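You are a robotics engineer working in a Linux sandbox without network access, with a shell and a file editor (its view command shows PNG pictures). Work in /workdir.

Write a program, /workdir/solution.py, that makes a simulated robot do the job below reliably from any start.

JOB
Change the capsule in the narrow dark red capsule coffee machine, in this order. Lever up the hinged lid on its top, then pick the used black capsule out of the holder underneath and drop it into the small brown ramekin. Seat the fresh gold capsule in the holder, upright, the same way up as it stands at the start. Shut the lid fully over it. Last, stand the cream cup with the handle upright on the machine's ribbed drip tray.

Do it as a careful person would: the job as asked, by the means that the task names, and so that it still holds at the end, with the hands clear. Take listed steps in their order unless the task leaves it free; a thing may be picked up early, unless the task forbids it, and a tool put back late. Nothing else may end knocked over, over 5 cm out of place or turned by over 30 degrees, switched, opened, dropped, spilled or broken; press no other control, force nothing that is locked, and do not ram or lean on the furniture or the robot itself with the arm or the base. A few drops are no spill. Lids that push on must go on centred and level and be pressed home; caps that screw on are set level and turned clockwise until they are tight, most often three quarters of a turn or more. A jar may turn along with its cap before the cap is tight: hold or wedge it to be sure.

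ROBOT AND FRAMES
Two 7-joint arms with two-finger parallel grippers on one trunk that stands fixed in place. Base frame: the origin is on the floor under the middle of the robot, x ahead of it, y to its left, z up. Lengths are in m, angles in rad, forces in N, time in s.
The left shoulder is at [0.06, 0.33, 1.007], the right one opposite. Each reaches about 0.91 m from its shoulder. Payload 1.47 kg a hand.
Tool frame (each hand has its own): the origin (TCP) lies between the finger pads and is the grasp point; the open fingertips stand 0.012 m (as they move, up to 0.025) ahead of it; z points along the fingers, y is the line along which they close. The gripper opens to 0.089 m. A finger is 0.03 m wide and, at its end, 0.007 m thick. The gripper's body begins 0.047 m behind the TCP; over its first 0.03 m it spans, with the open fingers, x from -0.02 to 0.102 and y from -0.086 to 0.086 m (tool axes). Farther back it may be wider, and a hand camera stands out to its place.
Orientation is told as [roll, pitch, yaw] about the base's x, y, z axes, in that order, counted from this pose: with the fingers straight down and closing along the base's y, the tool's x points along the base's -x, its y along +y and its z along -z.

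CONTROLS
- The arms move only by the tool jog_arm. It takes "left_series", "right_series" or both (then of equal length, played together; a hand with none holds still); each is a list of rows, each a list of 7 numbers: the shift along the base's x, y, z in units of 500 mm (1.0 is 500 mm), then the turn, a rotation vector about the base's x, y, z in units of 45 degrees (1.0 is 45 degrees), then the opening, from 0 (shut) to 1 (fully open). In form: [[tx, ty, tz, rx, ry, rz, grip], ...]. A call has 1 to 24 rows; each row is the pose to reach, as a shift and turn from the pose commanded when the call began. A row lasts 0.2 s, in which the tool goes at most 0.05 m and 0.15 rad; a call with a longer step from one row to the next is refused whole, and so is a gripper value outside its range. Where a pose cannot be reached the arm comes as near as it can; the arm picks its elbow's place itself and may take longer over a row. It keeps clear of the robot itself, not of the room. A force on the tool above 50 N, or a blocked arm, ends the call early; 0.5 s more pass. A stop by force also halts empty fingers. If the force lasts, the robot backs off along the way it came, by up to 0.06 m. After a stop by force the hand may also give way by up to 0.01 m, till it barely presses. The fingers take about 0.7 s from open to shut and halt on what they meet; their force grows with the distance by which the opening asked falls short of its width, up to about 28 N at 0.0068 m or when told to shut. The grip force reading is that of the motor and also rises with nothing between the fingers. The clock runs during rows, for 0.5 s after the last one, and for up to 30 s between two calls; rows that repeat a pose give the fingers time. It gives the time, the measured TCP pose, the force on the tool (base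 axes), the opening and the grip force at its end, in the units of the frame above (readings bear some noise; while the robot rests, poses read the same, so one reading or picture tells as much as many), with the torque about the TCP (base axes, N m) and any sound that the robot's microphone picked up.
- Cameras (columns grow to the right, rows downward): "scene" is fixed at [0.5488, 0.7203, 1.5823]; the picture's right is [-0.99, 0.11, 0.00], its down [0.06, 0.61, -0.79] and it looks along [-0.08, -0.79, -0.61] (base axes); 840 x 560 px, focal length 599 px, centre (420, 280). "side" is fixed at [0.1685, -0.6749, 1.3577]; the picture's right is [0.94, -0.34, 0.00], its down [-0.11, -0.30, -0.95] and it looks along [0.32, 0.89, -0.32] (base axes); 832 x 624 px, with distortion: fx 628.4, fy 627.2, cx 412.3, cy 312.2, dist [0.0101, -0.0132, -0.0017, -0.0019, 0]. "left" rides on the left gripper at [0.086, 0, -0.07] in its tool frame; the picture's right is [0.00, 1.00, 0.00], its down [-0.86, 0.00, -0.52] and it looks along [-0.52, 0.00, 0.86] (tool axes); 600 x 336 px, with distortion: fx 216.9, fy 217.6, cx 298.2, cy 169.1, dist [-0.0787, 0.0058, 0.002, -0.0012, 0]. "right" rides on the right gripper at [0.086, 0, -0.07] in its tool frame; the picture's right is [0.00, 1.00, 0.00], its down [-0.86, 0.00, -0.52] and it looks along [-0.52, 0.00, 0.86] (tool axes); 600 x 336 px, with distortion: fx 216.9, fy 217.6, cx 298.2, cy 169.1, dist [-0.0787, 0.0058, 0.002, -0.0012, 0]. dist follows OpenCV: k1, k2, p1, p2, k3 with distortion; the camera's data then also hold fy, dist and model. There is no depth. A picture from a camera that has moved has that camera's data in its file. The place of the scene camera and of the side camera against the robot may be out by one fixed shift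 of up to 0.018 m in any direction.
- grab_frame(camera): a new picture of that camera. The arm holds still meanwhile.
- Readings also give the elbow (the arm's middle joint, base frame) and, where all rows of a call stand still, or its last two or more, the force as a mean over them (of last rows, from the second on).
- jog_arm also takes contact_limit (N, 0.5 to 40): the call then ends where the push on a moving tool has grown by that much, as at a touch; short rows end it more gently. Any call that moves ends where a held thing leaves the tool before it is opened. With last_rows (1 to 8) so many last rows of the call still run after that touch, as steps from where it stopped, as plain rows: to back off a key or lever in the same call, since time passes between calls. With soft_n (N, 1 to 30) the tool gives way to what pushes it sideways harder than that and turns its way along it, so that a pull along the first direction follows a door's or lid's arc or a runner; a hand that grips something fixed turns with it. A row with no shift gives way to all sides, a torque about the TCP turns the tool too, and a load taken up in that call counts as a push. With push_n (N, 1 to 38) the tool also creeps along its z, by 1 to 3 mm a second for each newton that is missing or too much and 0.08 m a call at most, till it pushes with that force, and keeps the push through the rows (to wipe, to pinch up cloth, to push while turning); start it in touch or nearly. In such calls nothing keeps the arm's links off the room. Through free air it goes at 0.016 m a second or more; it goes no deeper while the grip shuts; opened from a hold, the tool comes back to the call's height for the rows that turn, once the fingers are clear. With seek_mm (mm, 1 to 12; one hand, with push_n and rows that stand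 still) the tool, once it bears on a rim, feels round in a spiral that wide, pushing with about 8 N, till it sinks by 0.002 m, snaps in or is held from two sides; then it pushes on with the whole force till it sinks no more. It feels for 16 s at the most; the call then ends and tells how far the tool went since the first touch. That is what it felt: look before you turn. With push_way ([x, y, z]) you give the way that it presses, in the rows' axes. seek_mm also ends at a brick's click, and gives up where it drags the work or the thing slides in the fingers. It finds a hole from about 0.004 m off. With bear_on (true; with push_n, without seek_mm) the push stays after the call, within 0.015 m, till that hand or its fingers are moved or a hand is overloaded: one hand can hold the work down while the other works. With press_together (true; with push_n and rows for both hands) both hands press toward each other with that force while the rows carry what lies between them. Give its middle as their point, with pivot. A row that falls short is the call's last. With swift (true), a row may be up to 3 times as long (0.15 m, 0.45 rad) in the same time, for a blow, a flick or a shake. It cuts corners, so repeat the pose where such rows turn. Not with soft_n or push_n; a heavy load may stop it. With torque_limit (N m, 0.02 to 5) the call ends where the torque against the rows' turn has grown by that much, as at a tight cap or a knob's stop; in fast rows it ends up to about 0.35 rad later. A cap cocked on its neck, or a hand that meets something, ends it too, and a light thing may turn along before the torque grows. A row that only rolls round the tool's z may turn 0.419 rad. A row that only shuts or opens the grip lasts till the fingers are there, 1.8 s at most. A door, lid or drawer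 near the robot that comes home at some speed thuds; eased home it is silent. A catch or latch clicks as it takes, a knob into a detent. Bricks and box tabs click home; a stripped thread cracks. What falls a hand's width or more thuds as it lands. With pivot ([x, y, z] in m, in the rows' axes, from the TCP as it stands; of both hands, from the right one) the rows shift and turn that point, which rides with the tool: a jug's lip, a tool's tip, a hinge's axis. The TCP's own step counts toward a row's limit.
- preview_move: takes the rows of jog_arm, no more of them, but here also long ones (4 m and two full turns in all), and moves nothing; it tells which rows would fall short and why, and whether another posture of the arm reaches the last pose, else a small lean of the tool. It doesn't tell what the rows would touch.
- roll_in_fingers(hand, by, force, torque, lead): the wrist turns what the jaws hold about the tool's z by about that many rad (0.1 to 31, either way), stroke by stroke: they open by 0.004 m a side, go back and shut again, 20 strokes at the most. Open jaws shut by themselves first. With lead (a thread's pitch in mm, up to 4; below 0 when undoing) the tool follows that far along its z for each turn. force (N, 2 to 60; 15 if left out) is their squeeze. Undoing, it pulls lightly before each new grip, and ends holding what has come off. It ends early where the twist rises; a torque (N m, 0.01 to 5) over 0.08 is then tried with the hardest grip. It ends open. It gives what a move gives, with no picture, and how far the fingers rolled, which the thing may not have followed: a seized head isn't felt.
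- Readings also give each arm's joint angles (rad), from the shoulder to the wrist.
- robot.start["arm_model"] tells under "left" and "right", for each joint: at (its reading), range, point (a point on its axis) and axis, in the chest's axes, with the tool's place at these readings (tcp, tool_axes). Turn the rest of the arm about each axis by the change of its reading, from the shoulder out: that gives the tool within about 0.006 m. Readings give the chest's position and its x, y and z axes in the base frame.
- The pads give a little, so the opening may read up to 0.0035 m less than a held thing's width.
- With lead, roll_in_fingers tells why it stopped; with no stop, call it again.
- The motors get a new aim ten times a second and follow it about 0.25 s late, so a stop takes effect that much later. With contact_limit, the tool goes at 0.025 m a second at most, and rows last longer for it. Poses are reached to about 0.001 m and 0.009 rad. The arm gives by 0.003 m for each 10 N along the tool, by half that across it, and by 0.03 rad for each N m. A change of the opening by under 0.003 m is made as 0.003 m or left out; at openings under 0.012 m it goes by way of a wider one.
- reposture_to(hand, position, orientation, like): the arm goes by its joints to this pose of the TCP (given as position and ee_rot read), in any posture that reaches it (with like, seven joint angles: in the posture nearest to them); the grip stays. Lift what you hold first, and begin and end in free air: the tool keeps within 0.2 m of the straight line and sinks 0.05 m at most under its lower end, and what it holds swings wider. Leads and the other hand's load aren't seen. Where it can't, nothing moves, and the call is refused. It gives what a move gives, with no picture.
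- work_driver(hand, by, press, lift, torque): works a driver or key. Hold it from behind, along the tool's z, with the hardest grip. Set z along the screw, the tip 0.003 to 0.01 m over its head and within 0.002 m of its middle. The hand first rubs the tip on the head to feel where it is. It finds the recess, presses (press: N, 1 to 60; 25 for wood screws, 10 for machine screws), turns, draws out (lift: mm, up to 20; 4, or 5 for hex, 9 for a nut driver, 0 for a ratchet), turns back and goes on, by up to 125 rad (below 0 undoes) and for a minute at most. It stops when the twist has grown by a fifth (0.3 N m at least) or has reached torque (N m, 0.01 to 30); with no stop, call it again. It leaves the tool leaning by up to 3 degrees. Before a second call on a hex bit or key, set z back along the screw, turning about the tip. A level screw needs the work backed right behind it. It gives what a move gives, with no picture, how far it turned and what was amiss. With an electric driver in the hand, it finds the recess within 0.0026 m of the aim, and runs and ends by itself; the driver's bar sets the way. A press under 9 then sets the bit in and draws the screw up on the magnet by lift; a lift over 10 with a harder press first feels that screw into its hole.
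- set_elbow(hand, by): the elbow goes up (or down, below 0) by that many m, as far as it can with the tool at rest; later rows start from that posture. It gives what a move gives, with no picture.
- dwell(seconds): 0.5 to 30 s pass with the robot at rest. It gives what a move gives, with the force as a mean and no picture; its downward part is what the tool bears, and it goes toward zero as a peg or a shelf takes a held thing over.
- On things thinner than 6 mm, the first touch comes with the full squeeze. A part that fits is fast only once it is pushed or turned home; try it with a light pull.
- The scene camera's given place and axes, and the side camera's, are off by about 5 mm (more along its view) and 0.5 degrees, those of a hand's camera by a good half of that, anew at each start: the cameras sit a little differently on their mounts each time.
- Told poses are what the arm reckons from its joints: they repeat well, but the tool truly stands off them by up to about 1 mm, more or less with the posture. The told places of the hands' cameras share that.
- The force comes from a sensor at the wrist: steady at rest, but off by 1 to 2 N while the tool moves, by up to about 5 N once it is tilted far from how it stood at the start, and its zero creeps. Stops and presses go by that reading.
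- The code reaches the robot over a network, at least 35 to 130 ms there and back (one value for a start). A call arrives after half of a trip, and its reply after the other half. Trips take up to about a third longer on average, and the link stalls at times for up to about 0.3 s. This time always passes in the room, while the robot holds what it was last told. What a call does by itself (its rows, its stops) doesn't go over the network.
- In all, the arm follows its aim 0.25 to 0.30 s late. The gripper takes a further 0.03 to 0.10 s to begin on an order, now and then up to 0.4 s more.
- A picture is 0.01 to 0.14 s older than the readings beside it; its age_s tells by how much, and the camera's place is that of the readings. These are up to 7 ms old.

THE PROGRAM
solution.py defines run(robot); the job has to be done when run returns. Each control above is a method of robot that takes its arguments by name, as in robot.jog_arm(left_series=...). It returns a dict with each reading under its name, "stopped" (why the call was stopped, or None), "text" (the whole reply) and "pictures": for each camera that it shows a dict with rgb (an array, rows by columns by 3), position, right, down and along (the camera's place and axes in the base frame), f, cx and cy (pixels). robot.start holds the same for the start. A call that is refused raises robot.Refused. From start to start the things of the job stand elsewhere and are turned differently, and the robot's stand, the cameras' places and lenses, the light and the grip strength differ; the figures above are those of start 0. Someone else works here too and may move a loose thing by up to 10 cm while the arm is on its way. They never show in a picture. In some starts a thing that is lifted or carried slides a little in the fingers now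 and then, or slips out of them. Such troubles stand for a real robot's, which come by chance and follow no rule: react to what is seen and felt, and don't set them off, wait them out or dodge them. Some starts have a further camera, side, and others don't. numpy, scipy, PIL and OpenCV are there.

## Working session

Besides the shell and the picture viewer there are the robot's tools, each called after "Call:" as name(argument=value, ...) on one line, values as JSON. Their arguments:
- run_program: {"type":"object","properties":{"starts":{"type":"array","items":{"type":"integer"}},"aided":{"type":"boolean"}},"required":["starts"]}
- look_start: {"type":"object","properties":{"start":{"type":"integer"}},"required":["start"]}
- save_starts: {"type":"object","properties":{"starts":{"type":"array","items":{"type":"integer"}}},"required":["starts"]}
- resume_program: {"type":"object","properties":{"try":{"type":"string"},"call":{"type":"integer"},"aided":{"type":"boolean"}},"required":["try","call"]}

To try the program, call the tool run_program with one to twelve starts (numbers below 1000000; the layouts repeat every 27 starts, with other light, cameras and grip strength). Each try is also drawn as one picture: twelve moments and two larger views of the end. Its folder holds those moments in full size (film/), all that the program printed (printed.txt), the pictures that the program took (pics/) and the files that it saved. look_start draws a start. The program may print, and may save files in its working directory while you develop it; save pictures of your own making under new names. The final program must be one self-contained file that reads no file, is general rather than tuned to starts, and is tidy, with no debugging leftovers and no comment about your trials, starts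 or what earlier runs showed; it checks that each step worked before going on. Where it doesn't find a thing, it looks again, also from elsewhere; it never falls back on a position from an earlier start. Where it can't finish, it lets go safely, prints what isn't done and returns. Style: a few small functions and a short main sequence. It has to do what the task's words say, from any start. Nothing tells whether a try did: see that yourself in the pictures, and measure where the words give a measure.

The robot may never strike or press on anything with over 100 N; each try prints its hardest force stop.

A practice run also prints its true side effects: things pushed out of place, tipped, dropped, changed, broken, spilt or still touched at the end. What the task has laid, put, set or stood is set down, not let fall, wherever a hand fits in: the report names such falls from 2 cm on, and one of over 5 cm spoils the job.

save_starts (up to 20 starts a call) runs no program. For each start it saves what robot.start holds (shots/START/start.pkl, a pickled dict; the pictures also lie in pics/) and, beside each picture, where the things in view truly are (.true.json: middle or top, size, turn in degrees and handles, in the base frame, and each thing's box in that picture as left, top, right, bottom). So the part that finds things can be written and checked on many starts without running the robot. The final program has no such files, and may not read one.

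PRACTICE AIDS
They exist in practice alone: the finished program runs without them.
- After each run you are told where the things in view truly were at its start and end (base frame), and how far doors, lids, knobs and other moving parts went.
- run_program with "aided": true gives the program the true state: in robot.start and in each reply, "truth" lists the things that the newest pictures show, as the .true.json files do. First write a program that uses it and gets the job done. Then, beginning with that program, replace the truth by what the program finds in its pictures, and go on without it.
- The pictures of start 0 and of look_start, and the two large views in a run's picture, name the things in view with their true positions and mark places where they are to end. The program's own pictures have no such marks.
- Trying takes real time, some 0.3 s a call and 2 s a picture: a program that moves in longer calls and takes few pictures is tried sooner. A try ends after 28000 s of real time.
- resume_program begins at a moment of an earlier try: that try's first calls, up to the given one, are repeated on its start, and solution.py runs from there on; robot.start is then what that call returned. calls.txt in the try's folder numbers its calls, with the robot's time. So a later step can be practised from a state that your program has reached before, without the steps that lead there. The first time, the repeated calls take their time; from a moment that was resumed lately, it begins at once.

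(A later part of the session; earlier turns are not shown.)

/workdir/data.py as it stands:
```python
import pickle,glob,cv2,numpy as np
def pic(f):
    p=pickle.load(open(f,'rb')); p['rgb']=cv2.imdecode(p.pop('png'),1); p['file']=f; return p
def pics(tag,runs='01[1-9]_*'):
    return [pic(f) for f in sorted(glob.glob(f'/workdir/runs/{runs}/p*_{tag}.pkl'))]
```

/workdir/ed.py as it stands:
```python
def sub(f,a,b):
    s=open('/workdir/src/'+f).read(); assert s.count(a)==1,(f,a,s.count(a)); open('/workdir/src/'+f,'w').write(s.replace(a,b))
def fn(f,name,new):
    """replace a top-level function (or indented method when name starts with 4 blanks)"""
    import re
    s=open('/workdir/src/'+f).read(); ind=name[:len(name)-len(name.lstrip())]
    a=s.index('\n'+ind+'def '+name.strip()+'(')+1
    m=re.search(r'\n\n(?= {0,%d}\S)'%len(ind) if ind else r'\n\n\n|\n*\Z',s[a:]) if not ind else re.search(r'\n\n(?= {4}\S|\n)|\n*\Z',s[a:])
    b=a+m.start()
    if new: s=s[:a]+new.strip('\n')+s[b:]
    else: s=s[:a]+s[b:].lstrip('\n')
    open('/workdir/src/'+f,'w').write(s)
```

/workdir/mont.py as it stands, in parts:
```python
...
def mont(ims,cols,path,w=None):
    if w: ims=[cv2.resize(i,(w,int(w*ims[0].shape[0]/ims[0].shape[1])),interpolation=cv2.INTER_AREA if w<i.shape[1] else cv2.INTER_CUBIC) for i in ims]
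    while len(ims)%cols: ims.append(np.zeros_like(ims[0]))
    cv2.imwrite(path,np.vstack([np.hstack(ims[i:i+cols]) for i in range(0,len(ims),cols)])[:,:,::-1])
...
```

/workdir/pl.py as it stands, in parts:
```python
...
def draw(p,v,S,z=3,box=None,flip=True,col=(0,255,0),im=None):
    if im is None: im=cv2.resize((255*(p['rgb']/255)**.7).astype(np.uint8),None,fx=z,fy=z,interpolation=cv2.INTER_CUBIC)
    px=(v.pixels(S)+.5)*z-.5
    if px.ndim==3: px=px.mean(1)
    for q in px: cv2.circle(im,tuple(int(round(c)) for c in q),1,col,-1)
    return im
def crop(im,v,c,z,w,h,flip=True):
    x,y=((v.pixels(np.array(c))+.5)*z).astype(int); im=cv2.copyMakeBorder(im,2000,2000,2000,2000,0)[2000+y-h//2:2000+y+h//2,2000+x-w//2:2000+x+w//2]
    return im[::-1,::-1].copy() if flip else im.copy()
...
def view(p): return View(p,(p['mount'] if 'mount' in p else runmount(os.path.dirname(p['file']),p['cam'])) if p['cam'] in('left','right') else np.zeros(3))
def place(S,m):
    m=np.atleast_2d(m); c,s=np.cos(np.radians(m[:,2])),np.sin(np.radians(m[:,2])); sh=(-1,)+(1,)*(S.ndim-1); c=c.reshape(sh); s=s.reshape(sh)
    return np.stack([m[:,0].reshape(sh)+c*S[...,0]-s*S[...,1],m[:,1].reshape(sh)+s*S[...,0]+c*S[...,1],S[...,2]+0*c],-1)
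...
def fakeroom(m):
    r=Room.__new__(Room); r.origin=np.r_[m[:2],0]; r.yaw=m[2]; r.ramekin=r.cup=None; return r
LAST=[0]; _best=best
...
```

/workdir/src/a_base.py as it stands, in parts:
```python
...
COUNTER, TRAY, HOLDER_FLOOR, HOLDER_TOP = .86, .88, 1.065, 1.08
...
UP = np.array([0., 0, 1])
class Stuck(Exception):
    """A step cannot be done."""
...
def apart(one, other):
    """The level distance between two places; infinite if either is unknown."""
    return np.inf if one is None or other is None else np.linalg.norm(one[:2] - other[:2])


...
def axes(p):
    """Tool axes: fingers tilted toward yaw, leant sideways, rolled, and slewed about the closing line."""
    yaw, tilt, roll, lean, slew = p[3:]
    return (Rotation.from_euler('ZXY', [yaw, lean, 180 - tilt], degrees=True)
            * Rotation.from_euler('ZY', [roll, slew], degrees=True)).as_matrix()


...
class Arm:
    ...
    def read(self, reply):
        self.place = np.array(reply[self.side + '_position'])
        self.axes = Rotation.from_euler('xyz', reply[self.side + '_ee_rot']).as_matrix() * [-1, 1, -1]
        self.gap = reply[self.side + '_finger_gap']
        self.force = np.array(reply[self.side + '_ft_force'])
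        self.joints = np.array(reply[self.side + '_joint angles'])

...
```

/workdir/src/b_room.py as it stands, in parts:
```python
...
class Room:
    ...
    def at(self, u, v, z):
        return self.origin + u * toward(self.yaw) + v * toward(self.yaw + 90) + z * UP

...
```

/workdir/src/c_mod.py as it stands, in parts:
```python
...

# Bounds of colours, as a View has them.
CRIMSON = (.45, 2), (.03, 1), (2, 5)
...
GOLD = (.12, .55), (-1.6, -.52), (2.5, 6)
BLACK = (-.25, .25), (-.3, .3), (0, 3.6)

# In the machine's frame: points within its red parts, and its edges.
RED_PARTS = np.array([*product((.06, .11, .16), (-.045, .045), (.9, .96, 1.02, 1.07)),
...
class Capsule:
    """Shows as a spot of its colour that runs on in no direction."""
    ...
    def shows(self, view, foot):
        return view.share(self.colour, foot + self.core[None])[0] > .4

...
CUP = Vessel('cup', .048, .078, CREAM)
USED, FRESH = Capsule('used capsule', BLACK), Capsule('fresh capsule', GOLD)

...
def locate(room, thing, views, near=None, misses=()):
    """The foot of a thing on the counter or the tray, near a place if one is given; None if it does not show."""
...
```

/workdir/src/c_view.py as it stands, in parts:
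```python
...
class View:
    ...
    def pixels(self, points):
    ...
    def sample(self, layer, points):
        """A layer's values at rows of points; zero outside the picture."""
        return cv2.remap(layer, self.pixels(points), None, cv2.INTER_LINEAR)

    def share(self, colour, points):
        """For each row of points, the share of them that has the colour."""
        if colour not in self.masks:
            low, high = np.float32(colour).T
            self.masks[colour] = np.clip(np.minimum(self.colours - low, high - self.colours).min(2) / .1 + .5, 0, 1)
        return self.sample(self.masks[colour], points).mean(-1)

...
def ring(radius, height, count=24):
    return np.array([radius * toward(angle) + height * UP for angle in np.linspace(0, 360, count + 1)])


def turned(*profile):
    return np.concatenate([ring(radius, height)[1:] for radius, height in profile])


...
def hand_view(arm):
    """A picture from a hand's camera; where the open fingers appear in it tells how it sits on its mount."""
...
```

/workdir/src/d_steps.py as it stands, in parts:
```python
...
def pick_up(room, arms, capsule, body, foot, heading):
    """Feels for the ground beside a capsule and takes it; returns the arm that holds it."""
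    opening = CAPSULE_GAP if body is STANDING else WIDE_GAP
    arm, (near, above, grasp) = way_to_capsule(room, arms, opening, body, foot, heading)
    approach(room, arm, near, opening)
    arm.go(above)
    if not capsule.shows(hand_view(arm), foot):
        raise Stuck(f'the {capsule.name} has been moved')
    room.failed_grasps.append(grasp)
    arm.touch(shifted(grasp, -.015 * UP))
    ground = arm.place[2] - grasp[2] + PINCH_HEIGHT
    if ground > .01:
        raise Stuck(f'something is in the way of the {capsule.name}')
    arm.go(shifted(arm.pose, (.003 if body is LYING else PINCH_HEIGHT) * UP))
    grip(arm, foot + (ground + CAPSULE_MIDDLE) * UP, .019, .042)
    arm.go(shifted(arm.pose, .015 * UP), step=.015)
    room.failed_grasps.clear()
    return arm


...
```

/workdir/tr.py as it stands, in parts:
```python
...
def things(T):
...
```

Call:
run_program(starts=[2,3,4,6,16,7], aided=true)

```text
start 2: the program ran to its end; ended at 455 s after 305 calls; force stops 0; side effects: none; picture: runs/020_start2/film.png
truly, at the start (base frame, m): capsule machine lid middle [0.673, 0.04, 1.097], turned to -0.0 degrees (shut 0.0, open 80.0); ramekin middle [0.438, -0.052, 0.881], turned 154.0 degrees; coffee capsule middle [0.51, 0.185, 0.877], turned 180.0 degrees; capsule holder top [0.685, 0.04, 1.065], turned -90.0 degrees; breakfast cup middle [0.532, -0.369, 0.898], turned 112.0 degrees; capsule machine drip tray top [0.672, 0.04, 0.88], turned -90.0 degrees
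truly, at the end (base frame, m): capsule machine lid middle [0.673, 0.042, 1.097], turned to -0.0 degrees (shut 0.0, open 80.0); coffee capsule middle [0.44, -0.063, 0.876], turned 80.0 degrees; ramekin middle [0.438, -0.052, 0.881], turned 154.0 degrees; coffee capsule middle [0.683, 0.043, 1.078], turned -2.0 degrees; capsule holder top [0.685, 0.042, 1.065], turned -91.0 degrees; breakfast cup middle [0.642, 0.046, 0.918], turned 167.0 degrees; capsule machine drip tray top [0.672, 0.042, 0.88], turned -91.0 degrees; blender lid middle [0.77, 0.34, 1.222], turned -90.0 degrees
truly, parts that move: capsule machine lid turns from 0 (shut) to 80 (open) degrees: -0 at the start, -0 to 80 on the way, -0 at the end; coffee machine switch turns from -7 (shut) to 7 (open) degrees: -7 at the start, -7 to -7 on the way, -7 at the end; kettle lid turns from 0 (shut) to 82 (open) degrees: -0 at the start, -0 to -0 on the way, -0 at the end; kettle switch turns from 0 (shut) to 14 (open) degrees: 0 at the start, 0 to 0 on the way, 0 at the end; coffee machine lid turns from 0 (shut) to 100 (open) degrees: -0 at the start, -0 to -0 on the way, -0 at the end; tea towel drawer slides from 0 (shut) to 328 (open) mm: -0 at the start, -0 to -0 on the way, -0 at the end; capsule machine power switch turns from 0 (shut) to 50 (open) degrees: 0 at the start, 0 to 0.1 on the way, 0.1 at the end; long coffee button slides from 0 (shut) to 3 (open) mm: -0 at the start, -0 to -0 on the way, -0 at the end
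remove_used_capsule: the left arm was stopped on its way (injected slip)
seat_fresh_capsule: the left arm was stopped on its way (injected slip)
Done.
calls 303 previews 73 real 893

start 3: the program ran to its end; ended at 504 s after 356 calls; force stops 0; side effects: none; picture: runs/020_start3/film.png
truly, at the start (base frame, m): capsule machine lid middle [0.673, 0.04, 1.097], turned to -0.0 degrees (shut 0.0, open 80.0); ramekin middle [0.586, -0.136, 0.881], turned 162.0 degrees; coffee capsule middle [0.51, 0.185, 0.877], turned 180.0 degrees; capsule holder top [0.685, 0.04, 1.065], turned -90.0 degrees; breakfast cup middle [0.496, -0.268, 0.898], turned 6.0 degrees; capsule machine drip tray top [0.672, 0.04, 0.88], turned -90.0 degrees
truly, at the end (base frame, m): capsule machine lid middle [0.673, 0.041, 1.097], turned to -0.0 degrees (shut 0.0, open 80.0); coffee capsule middle [0.588, -0.141, 0.877], turned -156.0 degrees; ramekin middle [0.586, -0.136, 0.881], turned 162.0 degrees; coffee capsule middle [0.685, 0.041, 1.078], turned -34.0 degrees; capsule holder top [0.686, 0.041, 1.065], turned -90.0 degrees; breakfast cup middle [0.67, 0.053, 0.918], turned 48.0 degrees; capsule machine drip tray top [0.673, 0.041, 0.88], turned -90.0 degrees; blender lid middle [0.77, 0.34, 1.222], turned -90.0 degrees
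truly, parts that move: capsule machine lid turns from 0 (shut) to 80 (open) degrees: -0 at the start, -0 to 80 on the way, -0 at the end; coffee machine switch turns from -7 (shut) to 7 (open) degrees: -7 at the start, -7 to -7 on the way, -7 at the end; coffee machine lid turns from 0 (shut) to 100 (open) degrees: -0 at the start, -0 to -0 on the way, -0 at the end; kettle lid turns from 0 (shut) to 82 (open) degrees: -0 at the start, -0 to -0 on the way, -0 at the end; capsule machine power switch turns from 0 (shut) to 50 (open) degrees: 0 at the start, 0 to 0.1 on the way, 0.1 at the end; kettle switch turns from 0 (shut) to 14 (open) degrees: 0 at the start, 0 to 0 on the way, 0 at the end; candle drawer slides from 0 (shut) to 328 (open) mm: 0 at the start, 0 to 0 on the way, 0 at the end; long coffee button slides from 0 (shut) to 3 (open) mm: -0 at the start, -0 to -0 on the way, -0 at the end
remove_used_capsule: the left arm was stopped on its way (injected slip)
seat_fresh_capsule: the left arm was stopped on its way (injected slip)
Done.
calls 354 previews 87 real 1029

start 4: the program ran to its end; ended at 436 s after 292 calls; force stops 0; side effects: none; picture: runs/020_start4/film.png
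truly, at the start (base frame, m): capsule machine lid middle [0.623, 0.14, 1.097], turned to -0.0 degrees (shut 0.0, open 80.0); ramekin middle [0.416, 0.074, 0.881], turned 60.0 degrees; coffee capsule middle [0.46, 0.285, 0.877], turned 180.0 degrees; capsule holder top [0.635, 0.14, 1.065], turned -90.0 degrees; breakfast cup middle [0.531, -0.336, 0.898], turned -78.0 degrees; capsule machine drip tray top [0.622, 0.14, 0.88], turned -90.0 degrees
truly, at the end (base frame, m): capsule machine lid middle [0.621, 0.142, 1.097], turned to -0.0 degrees (shut 0.0, open 80.0); coffee capsule middle [0.419, 0.076, 0.877], turned 173.0 degrees; ramekin middle [0.416, 0.074, 0.881], turned 60.0 degrees; coffee capsule middle [0.637, 0.141, 1.078], turned -78.0 degrees; capsule holder top [0.634, 0.142, 1.065], turned -90.0 degrees; breakfast cup middle [0.615, 0.13, 0.918], turned -58.0 degrees; capsule machine drip tray top [0.621, 0.142, 0.88], turned -90.0 degrees; capsule dish middle [0.5, 0.29, 0.871], turned -180.0 degrees; blender lid middle [0.72, 0.44, 1.222], turned -90.0 degrees; coffee machine lid middle [0.738, -0.18, 1.166], turned to -0.0 degrees (shut 0.0, open 100.0); blender jug middle [0.72, 0.415, 1.113], turned -90.0 degrees
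truly, parts that move: capsule machine lid turns from 0 (shut) to 80 (open) degrees: -0 at the start, -0 to 79.3 on the way, -0 at the end; coffee machine lid turns from 0 (shut) to 100 (open) degrees: -0 at the start, -0 to -0 on the way, -0 at the end; coffee machine switch turns from -7 (shut) to 7 (open) degrees: -7 at the start, -7 to -7 on the way, -7 at the end; kettle lid turns from 0 (shut) to 82 (open) degrees: -0 at the start, -0 to -0 on the way, -0 at the end; kettle switch turns from 0 (shut) to 14 (open) degrees: 0 at the start, 0 to 0 on the way, 0 at the end; tea towel drawer slides from 0 (shut) to 328 (open) mm: -0 at the start, -0 to -0 on the way, -0 at the end; long coffee button slides from 0 (shut) to 3 (open) mm: -0 at the start, -0 to -0 on the way, -0 at the end; espresso button slides from 0 (shut) to 3 (open) mm: -0 at the start, -0 to -0 on the way, -0 at the end
remove_used_capsule: the left arm was stopped on its way (injected slip)
seat_fresh_capsule: the left arm was stopped on its way (injected slip)
Done.
calls 288 previews 63 real 899

start 6: the program ran to its end; ended at 432 s after 311 calls; force stops 1, the hardest at 50 N; side effects: none; picture: runs/020_start6/film.png
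truly, at the start (base frame, m): capsule machine lid middle [0.673, 0.14, 1.097], turned to -0.0 degrees (shut 0.0, open 80.0); ramekin middle [0.471, 0.103, 0.881], turned 83.0 degrees; coffee capsule middle [0.51, 0.285, 0.877], turned 180.0 degrees; capsule holder top [0.685, 0.14, 1.065], turned -90.0 degrees; breakfast cup middle [0.459, -0.231, 0.898], turned -25.0 degrees; capsule machine drip tray top [0.672, 0.14, 0.88], turned -90.0 degrees
truly, at the end (base frame, m): capsule machine lid middle [0.674, 0.141, 1.097], turned to -0.0 degrees (shut 0.0, open 80.0); coffee capsule middle [0.476, 0.11, 0.876], turned -85.0 degrees; ramekin middle [0.471, 0.103, 0.881], turned 83.0 degrees; coffee capsule middle [0.686, 0.141, 1.078], turned -140.0 degrees; capsule holder top [0.687, 0.141, 1.065], turned -90.0 degrees; breakfast cup middle [0.671, 0.153, 0.918], turned 48.0 degrees; capsule machine drip tray top [0.674, 0.141, 0.88], turned -90.0 degrees; capsule dish middle [0.55, 0.29, 0.871], turned 180.0 degrees
truly, parts that move: capsule machine lid turns from 0 (shut) to 80 (open) degrees: -0 at the start, -0 to 79.7 on the way, -0 at the end; coffee machine switch turns from -7 (shut) to 7 (open) degrees: -7 at the start, -7 to -7 on the way, -7 at the end; coffee machine lid turns from 0 (shut) to 100 (open) degrees: -0 at the start, -0 to -0 on the way, -0 at the end; kettle lid turns from 0 (shut) to 82 (open) degrees: -0 at the start, -0 to -0 on the way, -0 at the end; kettle switch turns from 0 (shut) to 14 (open) degrees: 0 at the start, 0 to 0 on the way, 0 at the end; capsule machine power switch turns from 0 (shut) to 50 (open) degrees: 0 at the start, 0 to 0.2 on the way, 0.2 at the end; candle drawer slides from 0 (shut) to 328 (open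) mm: 0 at the start, 0 to 0 on the way, 0 at the end; tea towel drawer slides from 0 (shut) to 328 (open) mm: -0 at the start, -0 to -0 on the way, -0 at the end
remove_used_capsule: the left arm was stopped on its way (injected slip)
seat_fresh_capsule: the left arm was stopped on its way (injected slip)
Done.
calls 309 previews 74 real 1058

start 16: the program ran to its end; ended at 446 s after 368 calls; force stops 0; side effects: none; picture: runs/020_start16/film.png
truly, at the start (base frame, m): capsule machine lid middle [0.61, -0.412, 1.097], turned to -0.0 degrees (shut 0.0, open 80.0); ramekin middle [0.395, -0.421, 0.881], turned -108.0 degrees; coffee capsule middle [0.598, -0.194, 0.877], turned 135.0 degrees; capsule holder top [0.619, -0.421, 1.065], turned -135.0 degrees; breakfast cup middle [0.165, -0.546, 0.898], turned -58.0 degrees; capsule machine drip tray top [0.61, -0.412, 0.88], turned -135.0 degrees
truly, at the end (base frame, m): capsule machine lid middle [0.646, -0.448, 1.147], turned to 79.0 degrees (shut 0.0, open 80.0); coffee capsule middle [0.606, -0.395, 0.892], turned -98.0 degrees; ramekin middle [0.395, -0.421, 0.881], turned -108.0 degrees; coffee capsule middle [0.598, -0.194, 0.877], turned 135.0 degrees; capsule holder top [0.619, -0.422, 1.065], turned -135.0 degrees; breakfast cup middle [0.165, -0.546, 0.898], turned -58.0 degrees; capsule machine drip tray top [0.61, -0.412, 0.88], turned -135.0 degrees
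truly, parts that move: capsule machine lid turns from 0 (shut) to 80 (open) degrees: -0 at the start, -0 to 79 on the way, 79 at the end; coffee machine switch turns from -7 (shut) to 7 (open) degrees: -7 at the start, -7 to -7 on the way, -7 at the end; kettle switch turns from 0 (shut) to 14 (open) degrees: 0 at the start, 0 to 0 on the way, 0 at the end; coffee machine lid turns from 0 (shut) to 100 (open) degrees: -0 at the start, -0 to -0 on the way, -0 at the end; kettle lid turns from 0 (shut) to 82 (open) degrees: -0 at the start, -0 to -0 on the way, -0 at the end; tea towel drawer slides from 0 (shut) to 328 (open) mm: -0 at the start, -0 to -0 on the way, -0 at the end; long coffee button slides from 0 (shut) to 3 (open) mm: -0 at the start, -0 to -0 on the way, -0 at the end; espresso button slides from 0 (shut) to 3 (open) mm: -0 at the start, -0 to -0 on the way, -0 at the end
remove_used_capsule: the right arm was stopped on its way (injected slip)
remove_used_capsule: the used capsule has been moved
remove_used_capsule: the used capsule has been moved
remove_used_capsule: the used capsule has been moved
remove_used_capsule: the used capsule has been moved
remove_used_capsule: the used capsule has been moved
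remove_used_capsule: the used capsule has been moved
remove_used_capsule: the used capsule has been moved
remove_used_capsule: the used capsule has been moved
remove_used_capsule: the used capsule has been moved
Not done: remove used capsule, seat fresh capsule, shut lid, serve cup
calls 367 previews 111 real 912

start 7: the program ran to its end; ended at 321 s after 227 calls; force stops 0; side effects: none; picture: runs/020_start7/film.png
truly, at the start (base frame, m): capsule machine lid middle [0.673, 0.04, 1.097], turned to -0.0 degrees (shut 0.0, open 80.0); ramekin middle [0.57, -0.25, 0.881], turned -176.0 degrees; coffee capsule middle [0.51, 0.185, 0.877], turned 180.0 degrees; capsule holder top [0.685, 0.04, 1.065], turned -90.0 degrees; breakfast cup middle [0.443, -0.372, 0.898], turned 107.0 degrees; capsule machine drip tray top [0.672, 0.04, 0.88], turned -90.0 degrees
truly, at the end (base frame, m): capsule machine lid middle [0.674, 0.041, 1.097], turned to -0.0 degrees (shut 0.0, open 80.0); coffee capsule middle [0.574, -0.253, 0.877], turned 156.0 degrees; ramekin middle [0.57, -0.25, 0.881], turned -176.0 degrees; coffee capsule middle [0.686, 0.041, 1.078], turned 177.0 degrees; capsule holder top [0.686, 0.041, 1.065], turned -90.0 degrees; breakfast cup middle [0.644, 0.048, 0.918], turned 159.0 degrees; capsule machine drip tray top [0.673, 0.042, 0.88], turned -90.0 degrees; blender lid middle [0.77, 0.34, 1.222], turned -90.0 degrees
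truly, parts that move: capsule machine lid turns from 0 (shut) to 80 (open) degrees: -0 at the start, -0 to 80 on the way, -0 at the end; coffee machine switch turns from -7 (shut) to 7 (open) degrees: -7 at the start, -7 to -7 on the way, -7 at the end; kettle switch turns from 0 (shut) to 14 (open) degrees: 0 at the start, 0 to 0 on the way, 0 at the end; kettle lid turns from 0 (shut) to 82 (open) degrees: -0 at the start, -0 to -0 on the way, -0 at the end; coffee machine lid turns from 0 (shut) to 100 (open) degrees: -0 at the start, -0 to -0 on the way, -0 at the end; tea towel drawer slides from 0 (shut) to 328 (open) mm: -0 at the start, -0 to -0 on the way, -0 at the end; candle drawer slides from 0 (shut) to 328 (open) mm: 0 at the start, 0 to 0 on the way, 0 at the end; long coffee button slides from 0 (shut) to 3 (open) mm: -0 at the start, -0 to -0 on the way, -0 at the end
remove_used_capsule: the left arm was stopped on its way (injected slip)
Done.
calls 226 previews 53 real 675
```

```bash
cd /workdir && cp -r src old/src_ctx5b; sed -n '70,125p' runs/020_start16/log.txt | grep -v survey | cut -c1-200 | sed 's/F \[[^]]*\]//'
```

```text
66 105.5 jog r take_from_holder<remove_used_capsule [ 0.5506 -0.353   1.1321]  o 0 g 0.0285 q [ 0.5 -0.2 -0.3  1.9 -0.5  1.1 -2. ]   used[0.552,-0.354,1.108]/0/135.0
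    FAULT row 3 of 16
68 108.5 jog r drop_in_ramekin<remove_used_capsule [ 0.5507 -0.3524  1.0202]  o 0 g 0.0 q [ 0.4 -0.2 -0.3  2.2 -0.6  0.9 -1.9] injected slip  used[0.606,-0.395,0.892]/108/-98.0
    STUCK the right arm was stopped on its way (injected slip)
69 110.2 jog r let_go [ 0.53   -0.3309  1.0726]  o 0 g 0.0 q [ 0.5 -0.3 -0.3  2.2 -0.6  1.  -1.9]   
70 111.0 jog r withdraw<let_go [ 0.5135 -0.3147  1.0722]  o 1 g 0.0 q [ 0.5 -0.3 -0.2  2.2 -0.6  1.1 -1.8]   
72 113.5 jog r withdraw<let_go [ 0.3302 -0.2794  1.2498]  o 0 g 0.0 q [ 0.7 -0.5 -0.3  1.6 -0.2  2.  -2.5]   
    AFAR err [-4.  2.] -1.0
    LOC dish 3 err [13.5  4.9] 0.47
    LOC cup 3 err [0.5 1.1] 0.43
    LOC ramekin 3 err [7.6 0. ] 0.57
78 124.9 jog r look_into_holder<remove_used_capsule [ 0.597  -0.3973  1.176 ]  o 0 g 0.089 q [ 0.5 -0.1 -0.5  1.7 -0.4  1.2 -2.2]   
79 pic 15 right look_into_holder<remove_used_capsule 
    FIT holder err [0.  1.5] 0.1 0.44
    HOLDER None
81 127.4 jog r withdraw<find [ 0.5129 -0.3141  1.1744]  o 1 g 0.089 q [ 0.6 -0.3 -0.3  1.9 -0.6  1.3 -2. ]   
83 129.9 jog r withdraw<find [ 0.33   -0.2798  1.2495]  o 0 g 0.089 q [ 0.8 -0.5 -0.3  1.6 -0.2  2.  -2.5]   
84 131.9 jog r find<lies_in_ramekin [ 0.4062 -0.4264  1.0295]  o 1 g 0.089 q [ 0.6 -0.6 -0.7  2.2 -0.4  1.4 -2.5]   
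85 pic 16 right find<lies_in_ramekin 
    LOC ramekin 1 err [0.8 0.6] 0.4
    SHOWS used capsule False 0.02
    LOC used capsule 3 err [-13.2   4.8] 1.19
88 135.1 jog r find<examine [ 0.5442 -0.3707  0.98  ]  o 1 g 0.089 q [ 0.4 -0.3 -0.5  2.5 -1.3  0.3 -1.7]   
89 pic 17 right find<examine 
    LOC used capsule 1 err [-16.8  -0.1] 0.56
92 136.4 jog r examine<remove_used_capsule [ 0.536  -0.3735  0.9771]  o 1 g 0.089 q [ 0.3 -0.3 -0.5  2.6 -1.5  0.3 -1.5]   
93 pic 18 right examine<remove_used_capsule 
    ATT used capsule L err [-10.8   0.9] 140.0 {'centre': [0.606, -0.395, 0.892], 'yaw': -98.0, 'tilt': 108, 'foot_top_z': [0.864, 0.92]}
96 138.7 jog r pick_up<remove_used_capsule [ 0.5561 -0.3607  0.9823]  o 1 g 0.0499 q [ 0.4 -0.2 -0.3  2.4 -1.3  0.7 -1.3]   
97 139.9 jog r pick_up<remove_used_capsule [ 0.5802 -0.3808  0.9421]  o 0 g 0.0499 q [ 0.4 -0.  -0.4  2.4 -1.4  0.5 -1.2]   
98 pic 19 right pick_up<remove_used_capsule 
    STUCK the used capsule has been moved
99 141.6 jog r let_go [ 0.544  -0.3511  0.9806]  o 1 g 0.0499 q [ 0.4 -0.2 -0.3  2.5 -1.3  0.7 -1.3]   
100 142.8 jog r withdraw<let_go [ 0.5092 -0.3172  1.0598]  o 0 g 0.0499 q [ 0.5 -0.4 -0.2  2.4 -1.1  0.9 -1.5]   
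102 145.7 jog r withdraw<let_go [ 0.3294 -0.2802  1.2498]  o 0 g 0.0499 q [ 0.8 -0.5 -0.3  1.6 -0.2  2.  -2.4]   
    AFAR err [-4.   4.5] -1.0
    LOC dish 3 err [13.6  5. ] 0.47
    LOC cup 3 err [0.5 3. ] 0.4
    LOC ramekin 3 err [-1.6  0.7] 0.56
108 155.8 jog l withdraw<look_into_holder [0.3299 0.3805 1.2495]  o 0 g 0.089 q [ 0.8 -0.6 -0.5  1.6 -0.3  2.  -2.6]   
110 157.2 jog l withdraw<look_into_holder [0.3296 0.28   1.2496]  o 1 g 0.089 q [ 0.8 -0.5 -0.3  1.6 -0.2  2.  -2.4]   
112 160.5 jog r look_into_holder<remove_used_capsule [ 0.5961 -0.3973  1.1759]  o 0 g 0.089 q [ 0.6 -0.1 -0.5  1.7 -0.4  1.2 -2.2]   
113 pic 23 right look_into_holder<remove_used_capsule 
    FIT holder err [0.  1.5] -0.2 0.43
    HOLDER None
115 162.9 jog r withdraw<find [ 0.5142 -0.3149  1.1753]  o 0 g 0.089 q [ 0.7 -0.3 -0.4  1.9 -0.6  1.4 -1.9]   
117 165.4 jog r withdraw<find [ 0.3311 -0.281   1.2503]  o 1 g 0.089 q [ 0.8 -0.5 -0.4  1.6 -0.2  2.  -2.4]   
```

```bash
cd /workdir && python3 - <<'EOF'
from pl import *
ims=[]
for k in (17,18,19):
    p=pic(glob.glob(f'runs/020_start16/p{k}_*.pkl')[0]); v=view(p); c=np.array([.606,-.395,.892])
    im=draw(p,v,c[None],3); ims.append(crop(im,v,c,3,560,420))
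mont(ims,3,'v/a.png')
EOF
```

```text
(no output)
```

View /workdir/v/a.png

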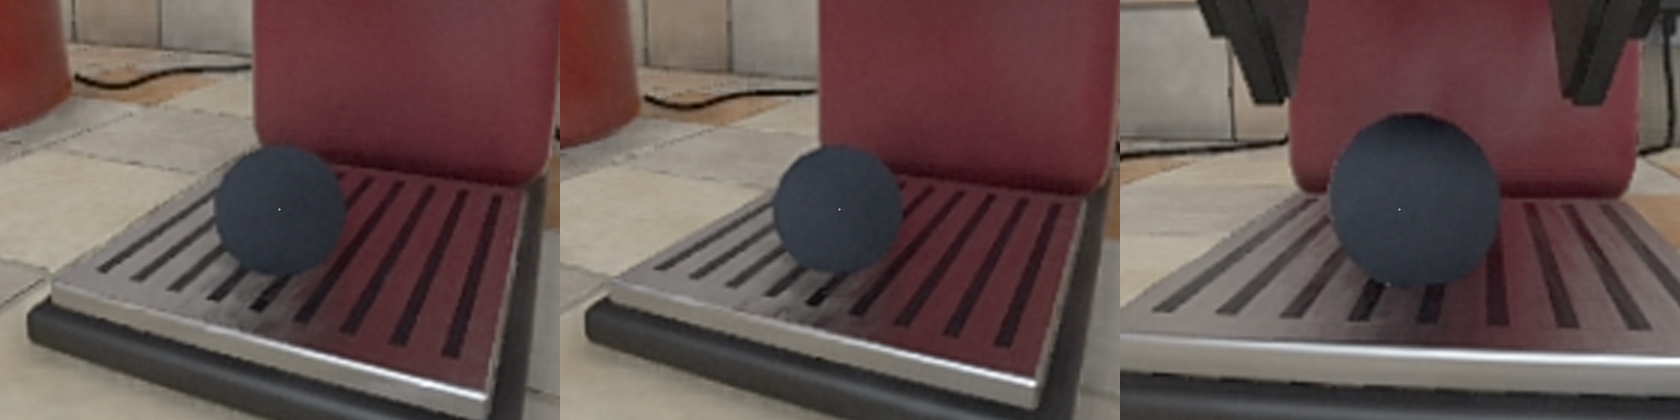

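```bash
cd /workdir && python3 - <<'EOF'
from pl import *
import collections
R=collections.defaultdict(list)
for p in pics('*','0[12][6789 0]*'):
    o=things(p['T'])
    if p['cam']=='scene' or 'machine' not in o: continue
    for k,col in(('used',BLACK),('gold',GOLD)):
        if k not in p['T'] or not any(t in p['file'] for t in('find','examine','pick_up')): continue
        c=np.array(p['T'][k]['centre']); v=view(p)
        if np.linalg.norm(c-v.place)>.21 or (c-v.place)@v.axes[2]<.07 or c[2]>.95: continue
        pts=(c+turned((.004,0),(.004,.006)))[None]; s=v.share(col,pts)[0]; m=np.median(v.sample(v.colours,pts)[0],0)
        R[k].append(m)
        if s<.75 and (p['file'].split('/')[-2],k) not in R: R[(p['file'].split('/')[-2],k)]=1; print(k,p['file'][14:],round(s,2),m,p['T'][k]['tilt'])
for k in('used','gold'): print(k,len(R[k]),np.percentile(R[k],[0,2,50,90,98,100],axis=0))
EOF
```

```text
used 016_start16/p21_find_right.pkl 0.49 [-0.08  0.14  3.65] 109
used 016_start23/p17_find_right.pkl 0.0 [0. 0. 0.] 180
used 016_start5/p25_find_left.pkl 0.66 [0.   0.03 2.7 ] 0
used 016_start8/p20_find_left.pkl 0.0 [0. 0. 0.] 0
used 017_start5/p09_find_left.pkl 0.73 [-0.01  0.07  3.01] 0
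used 018_start1/p17_find_left.pkl 0.4 [-0.05  0.12  3.78] 108
gold 018_start2/p100_find_right.pkl 0.67 [ 0.13 -0.67  5.3 ] 108
used 018_start2/p18_find_right.pkl 0.4 [-0.16  0.16  3.91] 109
used 018_start3/p101_pick_up_left.pkl 0.0 [ 0.42 -0.41  4.51] 180
gold 018_start4/p23_pick_up_left.pkl 0.62 [ 0.33 -0.82  3.88] 0
used 018_start6/p29_pick_up_left.pkl 0.0 [0. 0. 0.] 109
used 018_start9/p17_find_left.pkl 0.51 [-0.05  0.1   3.57] 108
used 019_start16/p25_find_right.pkl 0.51 [-0.08  0.15  3.54] 109
used 019_start2/p19_pick_up_right.pkl 0.2 [ 0.31 -0.05  2.47] 180
used 019_start4/p30_find_left.pkl 0.64 [-0.02  0.15  3.21] 0
gold 019_start4/p32_pick_up_left.pkl 0.46 [ 0.55 -0.96  3.46] 108
used 019_start5/p28_pick_up_left.pkl 0.0 [0. 0. 0.] 0
used 019_start6/p29_pick_up_left.pkl 0.0 [0. 0. 0.] 180
used 020_start16/p18_examine_right.pkl 0.41 [-0.09  0.15  3.61] 108
used 020_start2/p17_find_right.pkl 0.5 [-0.14  0.16  3.58] 109
used 020_start4/p30_find_left.pkl 0.29 [0. 0. 0.] 0
used 020_start6/p17_find_left.pkl 0.41 [-0.07  0.13  3.74] 108
gold 020_start6/p36_pick_up_left.pkl 0.16 [ 0.28 -0.21  4.63] 0
used 303 [[-0.17 -0.81  0.  ]
 [-0.13 -0.43  0.  ]
 [ 0.    0.07  2.82]
 [ 0.1   0.15  3.65]
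 [ 0.42  0.17  4.33]
 [ 0.54  0.18  4.51]]
gold 321 [[ 0.12 -1.05  3.34]
 [ 0.13 -1.02  3.58]
 [ 0.34 -0.88  4.24]
 [ 0.41 -0.72  5.15]
 [ 0.52 -0.67  5.25]
 [ 0.58 -0.21  5.36]]
```

```bash
cd /workdir && cat > t_w.py <<'EOF'
import os; os.environ['SRC']='a_base.py b_room.py c_view.py c_mod.py c_find.py d_steps.py'
from pl import *
import pl,collections
B={'3.6':BLACK,'3.9':((-.25,.25),(-.3,.3),(0,3.9)),'4.1':((-.25,.2),(-.15,.3),(0,4.1))}
hold=collections.defaultdict(list); loc=collections.defaultdict(list); seen=set()
for p in pics('*','0[12][67890]*'):
    o=things(p['T']); f=p['file']
    if p['cam']=='scene' or 'machine' not in o: continue
    r=fakeroom(o['machine']); u=p['T'].get('used'); g=p['T'].get('gold'); 
    if 'look_into_holder' in f:
        v=view(p); st='used' if u and u['centre'][2]>1.05 else 'gold' if g and g['centre'][2]>1.05 else 'empty'
        hold[st].append([v.share(b,r.at(0,0,HOLDER_FLOOR)+USED.core[None])[0] for b in B.values()])
    elif u and ('find' in f or 'examine' in f):
        c=np.array(u['centre']); v=view(p); px=v.pixels(c); key=(f.split('/')[-2],*c.round(2),*v.place.round(2))
        if np.linalg.norm(c-v.place)>.2 or abs(px[0]-300)>60 or abs(px[1]-160)>110 or apart(c,o.get('ramekin'))<.03 or key in seen: continue
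        seen.add(key); out=[]
        for b in B.values():
            C=Capsule('',b); e=locate(r,C,[v],c); out+=[99 if e is None else apart(e,c)*1000,LAST[0],v.share(b,c-.013*UP+C.core[None])[0]]
        print(f[14:32],np.array(out))
for k,a in hold.items(): print(k,len(a),np.percentile(a,[0,5,95,100],axis=0).T.ravel())
EOF
python3 t_w.py
```

```text
016_start16/p21_fi [3.61 0.75 0.53 2.24 0.89 0.78 0.   0.98 1.  ]
016_start23/p18_fi [4.12 1.   1.   2.   1.   1.   6.4  1.   0.99]
016_start23/p32_fi [3.61 1.   1.   3.61 1.   1.   8.94 0.98 0.99]
018_start1/p17_fin [15.13  0.73  0.61 10.2   0.95  0.86 10.2   1.    1.  ]
018_start1/p18_exa [6.   0.65 0.42 5.39 0.83 0.7  7.28 0.99 1.  ]
018_start2/p18_fin [6.08 0.56 0.48 1.41 0.66 0.72 1.   0.91 1.  ]
018_start2/p19_exa [6.08 0.59 0.45 7.28 0.8  0.67 4.12 1.   1.  ]
018_start3/p17_fin [3.61 1.   1.   5.   1.   1.   2.83 1.   1.  ]
018_start3/p18_exa [2.24 1.   1.   2.   1.   1.   6.   1.   1.  ]
018_start4/p21_fin [2.24 0.79 0.9  2.24 0.94 1.   3.   1.   0.99]
018_start4/p22_exa [ 9.85  1.    1.   10.2   1.    1.   10.77  1.    1.  ]
018_start4/p29_fin [2.24 0.79 0.98 4.   0.96 1.   4.12 0.99 1.  ]
018_start4/p37_fin [2.24 0.77 0.93 2.   0.94 1.   5.1  0.99 0.97]
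018_start4/p45_fin [3.   0.79 1.   0.   0.86 1.   0.   0.88 1.  ]
018_start4/p46_exa [9.49 1.   0.98 9.85 1.   1.   9.85 1.   1.  ]
018_start6/p17_fin [3.16 0.79 0.99 4.   0.96 1.   4.   0.81 0.94]
018_start6/p18_exa [9.22 1.   1.   9.22 1.   1.   7.07 0.98 0.96]
018_start9/p17_fin [3.16 0.64 0.55 3.   0.78 0.84 2.24 0.77 1.  ]
018_start9/p18_exa [4.24 0.56 0.49 0.   0.67 0.64 3.16 0.78 0.91]
019_start16/p17_fi [2.   0.89 1.   2.24 0.92 1.   1.   0.9  1.  ]
019_start16/p18_ex [1.41 0.91 1.   1.   0.94 1.   1.41 0.92 1.  ]
019_start16/p25_fi [1.   0.68 0.53 1.   0.87 0.8  1.   0.97 1.  ]
019_start16/p26_ex [4.47 0.61 0.55 3.16 0.78 0.77 4.   0.93 1.  ]
019_start2/p17_fin [4.   1.   1.   4.12 1.   1.   9.85 0.89 1.  ]
019_start2/p18_exa [ 4.47  1.    1.    4.47  1.    1.   10.63  1.    0.98]
019_start2/p25_fin [ 2.24  1.    1.    3.16  1.    1.   10.77  0.85  1.  ]
019_start2/p34_exa [3.61 1.   0.99 3.61 1.   0.99 7.21 0.99 0.96]
019_start2/p49_fin [5.66 1.   1.   3.   1.   1.   5.39 0.93 1.  ]
019_start3/p17_fin [2.24 0.9  1.   6.08 1.   1.   6.08 0.94 0.99]
019_start3/p18_exa [1.41 0.92 1.   1.   0.94 1.   2.24 0.9  1.  ]
019_start3/p25_fin [2.24 0.87 1.   6.08 1.   1.   6.08 0.94 1.  ]
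019_start3/p34_exa [2.24 0.91 1.   1.41 0.95 1.   3.16 0.89 1.  ]
019_start3/p57_fin [7.28 0.94 1.   6.32 1.   1.   6.08 0.93 0.97]
019_start3/p65_fin [7.28 1.   1.   7.07 1.   1.   7.   0.92 0.96]
019_start6/p17_fin [1.   0.75 0.9  2.83 0.82 1.   3.   0.72 0.81]
019_start6/p18_exa [6.   1.   1.   6.   1.   1.   6.   0.93 0.93]
020_start16/p17_fi [16.28  0.56  0.68 67.42  0.49  1.   99.    0.32  1.  ]
020_start16/p18_ex [99.    0.4   0.41 58.87  0.47  1.   99.    0.36  1.  ]
020_start16/p65_fi [26.63  0.5   0.46 64.76  0.48  1.   99.    0.33  1.  ]
020_start16/p82_ex [17.03  0.55  0.29 84.39  0.54  1.   99.    0.33  1.  ]
020_start2/p17_fin [2.   0.6  0.51 3.   0.74 0.69 1.   0.9  1.  ]
020_start2/p18_exa [5.1  0.62 0.49 3.16 0.91 0.82 2.24 1.   1.  ]
020_start3/p17_fin [2.   0.83 0.73 2.83 0.88 0.82 2.24 0.86 0.93]
020_start3/p18_exa [ 3.    0.85  0.82 10.2   0.99  0.94  2.24  0.83  1.  ]
020_start6/p17_fin [16.03  0.64  0.55 15.3   0.69  0.81 16.03  0.67  1.  ]
020_start6/p18_exa [14.56  0.76  0.54  8.06  0.43  0.74 17.46  0.43  1.  ]
020_start7/p17_fin [3.16 0.73 0.71 4.   0.86 0.8  2.24 0.88 0.93]
020_start7/p18_exa [2.24 0.82 0.82 9.22 1.   0.99 2.   0.88 0.97]
used 28 [0.99 1.   1.   1.   0.99 1.   1.   1.   0.91 0.97 1.   1.  ]
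empty 158 [0.   0.   0.   0.   0.   0.   0.   0.01 0.   0.   0.   0.  ]
gold 15 [0. 0. 0. 0. 0. 0. 0. 0. 0. 0. 0. 0.]
```

```bash
cd /workdir && python3 - <<'EOF'
from ed import *
sub('c_view.py','''            low, high = np.float32(colour).T
            self.masks[colour] = np.clip(np.minimum(self.colours - low, high - self.colours).min(2) / .1 + .5, 0, 1)
''','''            depths = [np.minimum(self.colours - low, high - self.colours).min(2)
                      for low, high in np.float32(colour).reshape(-1, 3, 2).transpose(0, 2, 1)]
            self.masks[colour] = np.clip(np.max(depths, 0) / .1 + .5, 0, 1)
''')
sub('c_mod.py','''# Bounds of colours, as a View has them.''','''# Bounds of colours, as a View has them; a sum of colours means either.''')
sub('c_mod.py','''BLACK = (-.25, .25), (-.3, .3), (0, 3.6)
''','''BLACK = (-.25, .25), (-.3, .3), (0, 3.6)
SLATE = (-.3, 0), (.06, .35), (0, 4.3)
''')
sub('c_mod.py',"Capsule('used capsule', BLACK)","Capsule('used capsule', BLACK + SLATE)")
sub('d_steps.py','''    if not capsule.shows(hand_view(arm), foot):
        raise Stuck(f'the {capsule.name} has been moved')
    room.failed_grasps.append(grasp)
''','''    room.failed_grasps.append(grasp)
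    if not capsule.shows(hand_view(arm), foot):
        raise Stuck(f'the {capsule.name} does not show between the fingers')
''')
s=open('t_w.py').read(); a=s.index('B={'); b=s.index('\n',a); s=s[:a]+"B={'3.6':BLACK,'s':BLACK+SLATE}"+s[b:]
s=s.replace("        print(f[14:32],np.array(out))","        loc[0].append(out)\n        if out[3]>8 or out[4]<.75 or out[5]<.8: print(f[14:32],np.array(out))")+"print(np.percentile(loc[0],[0,10,50,90,100],axis=0))\n"
open('t_w.py','w').write(s)
EOF
python3 t_w.py; cat t_a.py
```

```text
018_start1/p17_fin [15.13  0.73  0.61  8.94  0.95  0.97]
018_start4/p22_exa [9.85 1.   1.   9.85 1.   1.  ]
018_start4/p46_exa [9.49 1.   0.98 9.49 1.   0.98]
018_start6/p18_exa [9.22 1.   1.   9.22 1.   1.  ]
020_start16/p17_fi [16.28  0.56  0.68 99.    0.31  1.  ]
020_start16/p18_ex [99.    0.4   0.41 85.04  0.43  1.  ]
020_start16/p65_fi [26.63  0.5   0.46 99.    0.31  1.  ]
020_start16/p82_ex [17.03  0.55  0.29 99.    0.27  1.  ]
020_start6/p17_fin [16.03  0.64  0.55  8.25  0.86  1.  ]
020_start6/p18_exa [14.56  0.76  0.54 14.56  0.84  1.  ]
used 28 [0.99 1.   1.   1.   0.99 1.   1.   1.  ]
empty 158 [0. 0. 0. 0. 0. 0. 0. 0.]
gold 15 [0. 0. 0. 0. 0. 0. 0. 0.]
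[[ 1.    0.4   0.29  1.    0.27  0.86]
 [ 2.    0.56  0.48  1.82  0.76  0.91]
 [ 3.61  0.81  0.95  3.16  0.91  1.  ]
 [15.4   1.    1.   11.26  1.    1.  ]
 [99.    1.    1.   99.    1.    1.  ]]
from pl import *
P=pics('find_*','01[56]*')+pics('pick_up_*','01[56]*')+pics('goldv_*','014*')[:4]+pics('gold_*','013*')[:8]
for p in P:
    v=view(p)
    for key,C in(('used',USED),('gold',FRESH)):
        t=p['T'].get(key)
        if not t: continue
        c=np.array(t['centre']); d=c-v.place; dist=np.linalg.norm(d)
        if c[2]>.9 or dist>.23 or d@v.axes[2]/dist<.85 or apart(c,np.array(p['T']['ramekin']['centre']))<.04: continue
        near=np.r_[c[:2]+.003,.862]
        r=[C.fit([v],STANDING,np.r_[near,0]),C.fit([v],INVERTED,np.r_[near,0]),max((C.fit([v],LYING,np.r_[near,y]) for y in range(0,360,10)),key=lambda r:r[1])]
        f=np.array([x[1] for x in r]); k=f.argmax()
        print(p['file'][14:-4],key,t['tilt'],'slant',round(np.degrees(np.arccos(-d[2]/dist))),round(dist,2),f,'SIL'[k],(r[k][0][:2]-c[:2])*1000)
```

```bash
cd /workdir && python3 - <<'EOF'
from pl import *
ims=[]
for k in (17,18,19):
    p=pic(glob.glob(f'runs/020_start16/p{k}_*.pkl')[0]); v=view(p); c=np.array([.606,-.395,.892])
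    v.share(USED.colour,c[None,None]); m=cv2.cvtColor((v.masks[USED.colour]*255).astype(np.uint8),cv2.COLOR_GRAY2RGB)
    im=draw(dict(rgb=m),v,c+ring(.036,0),2); ims.append(crop(im,v,c,2,500,360))
mont(ims,3,'v/a.png')
EOF
```

```text
(no output)
```

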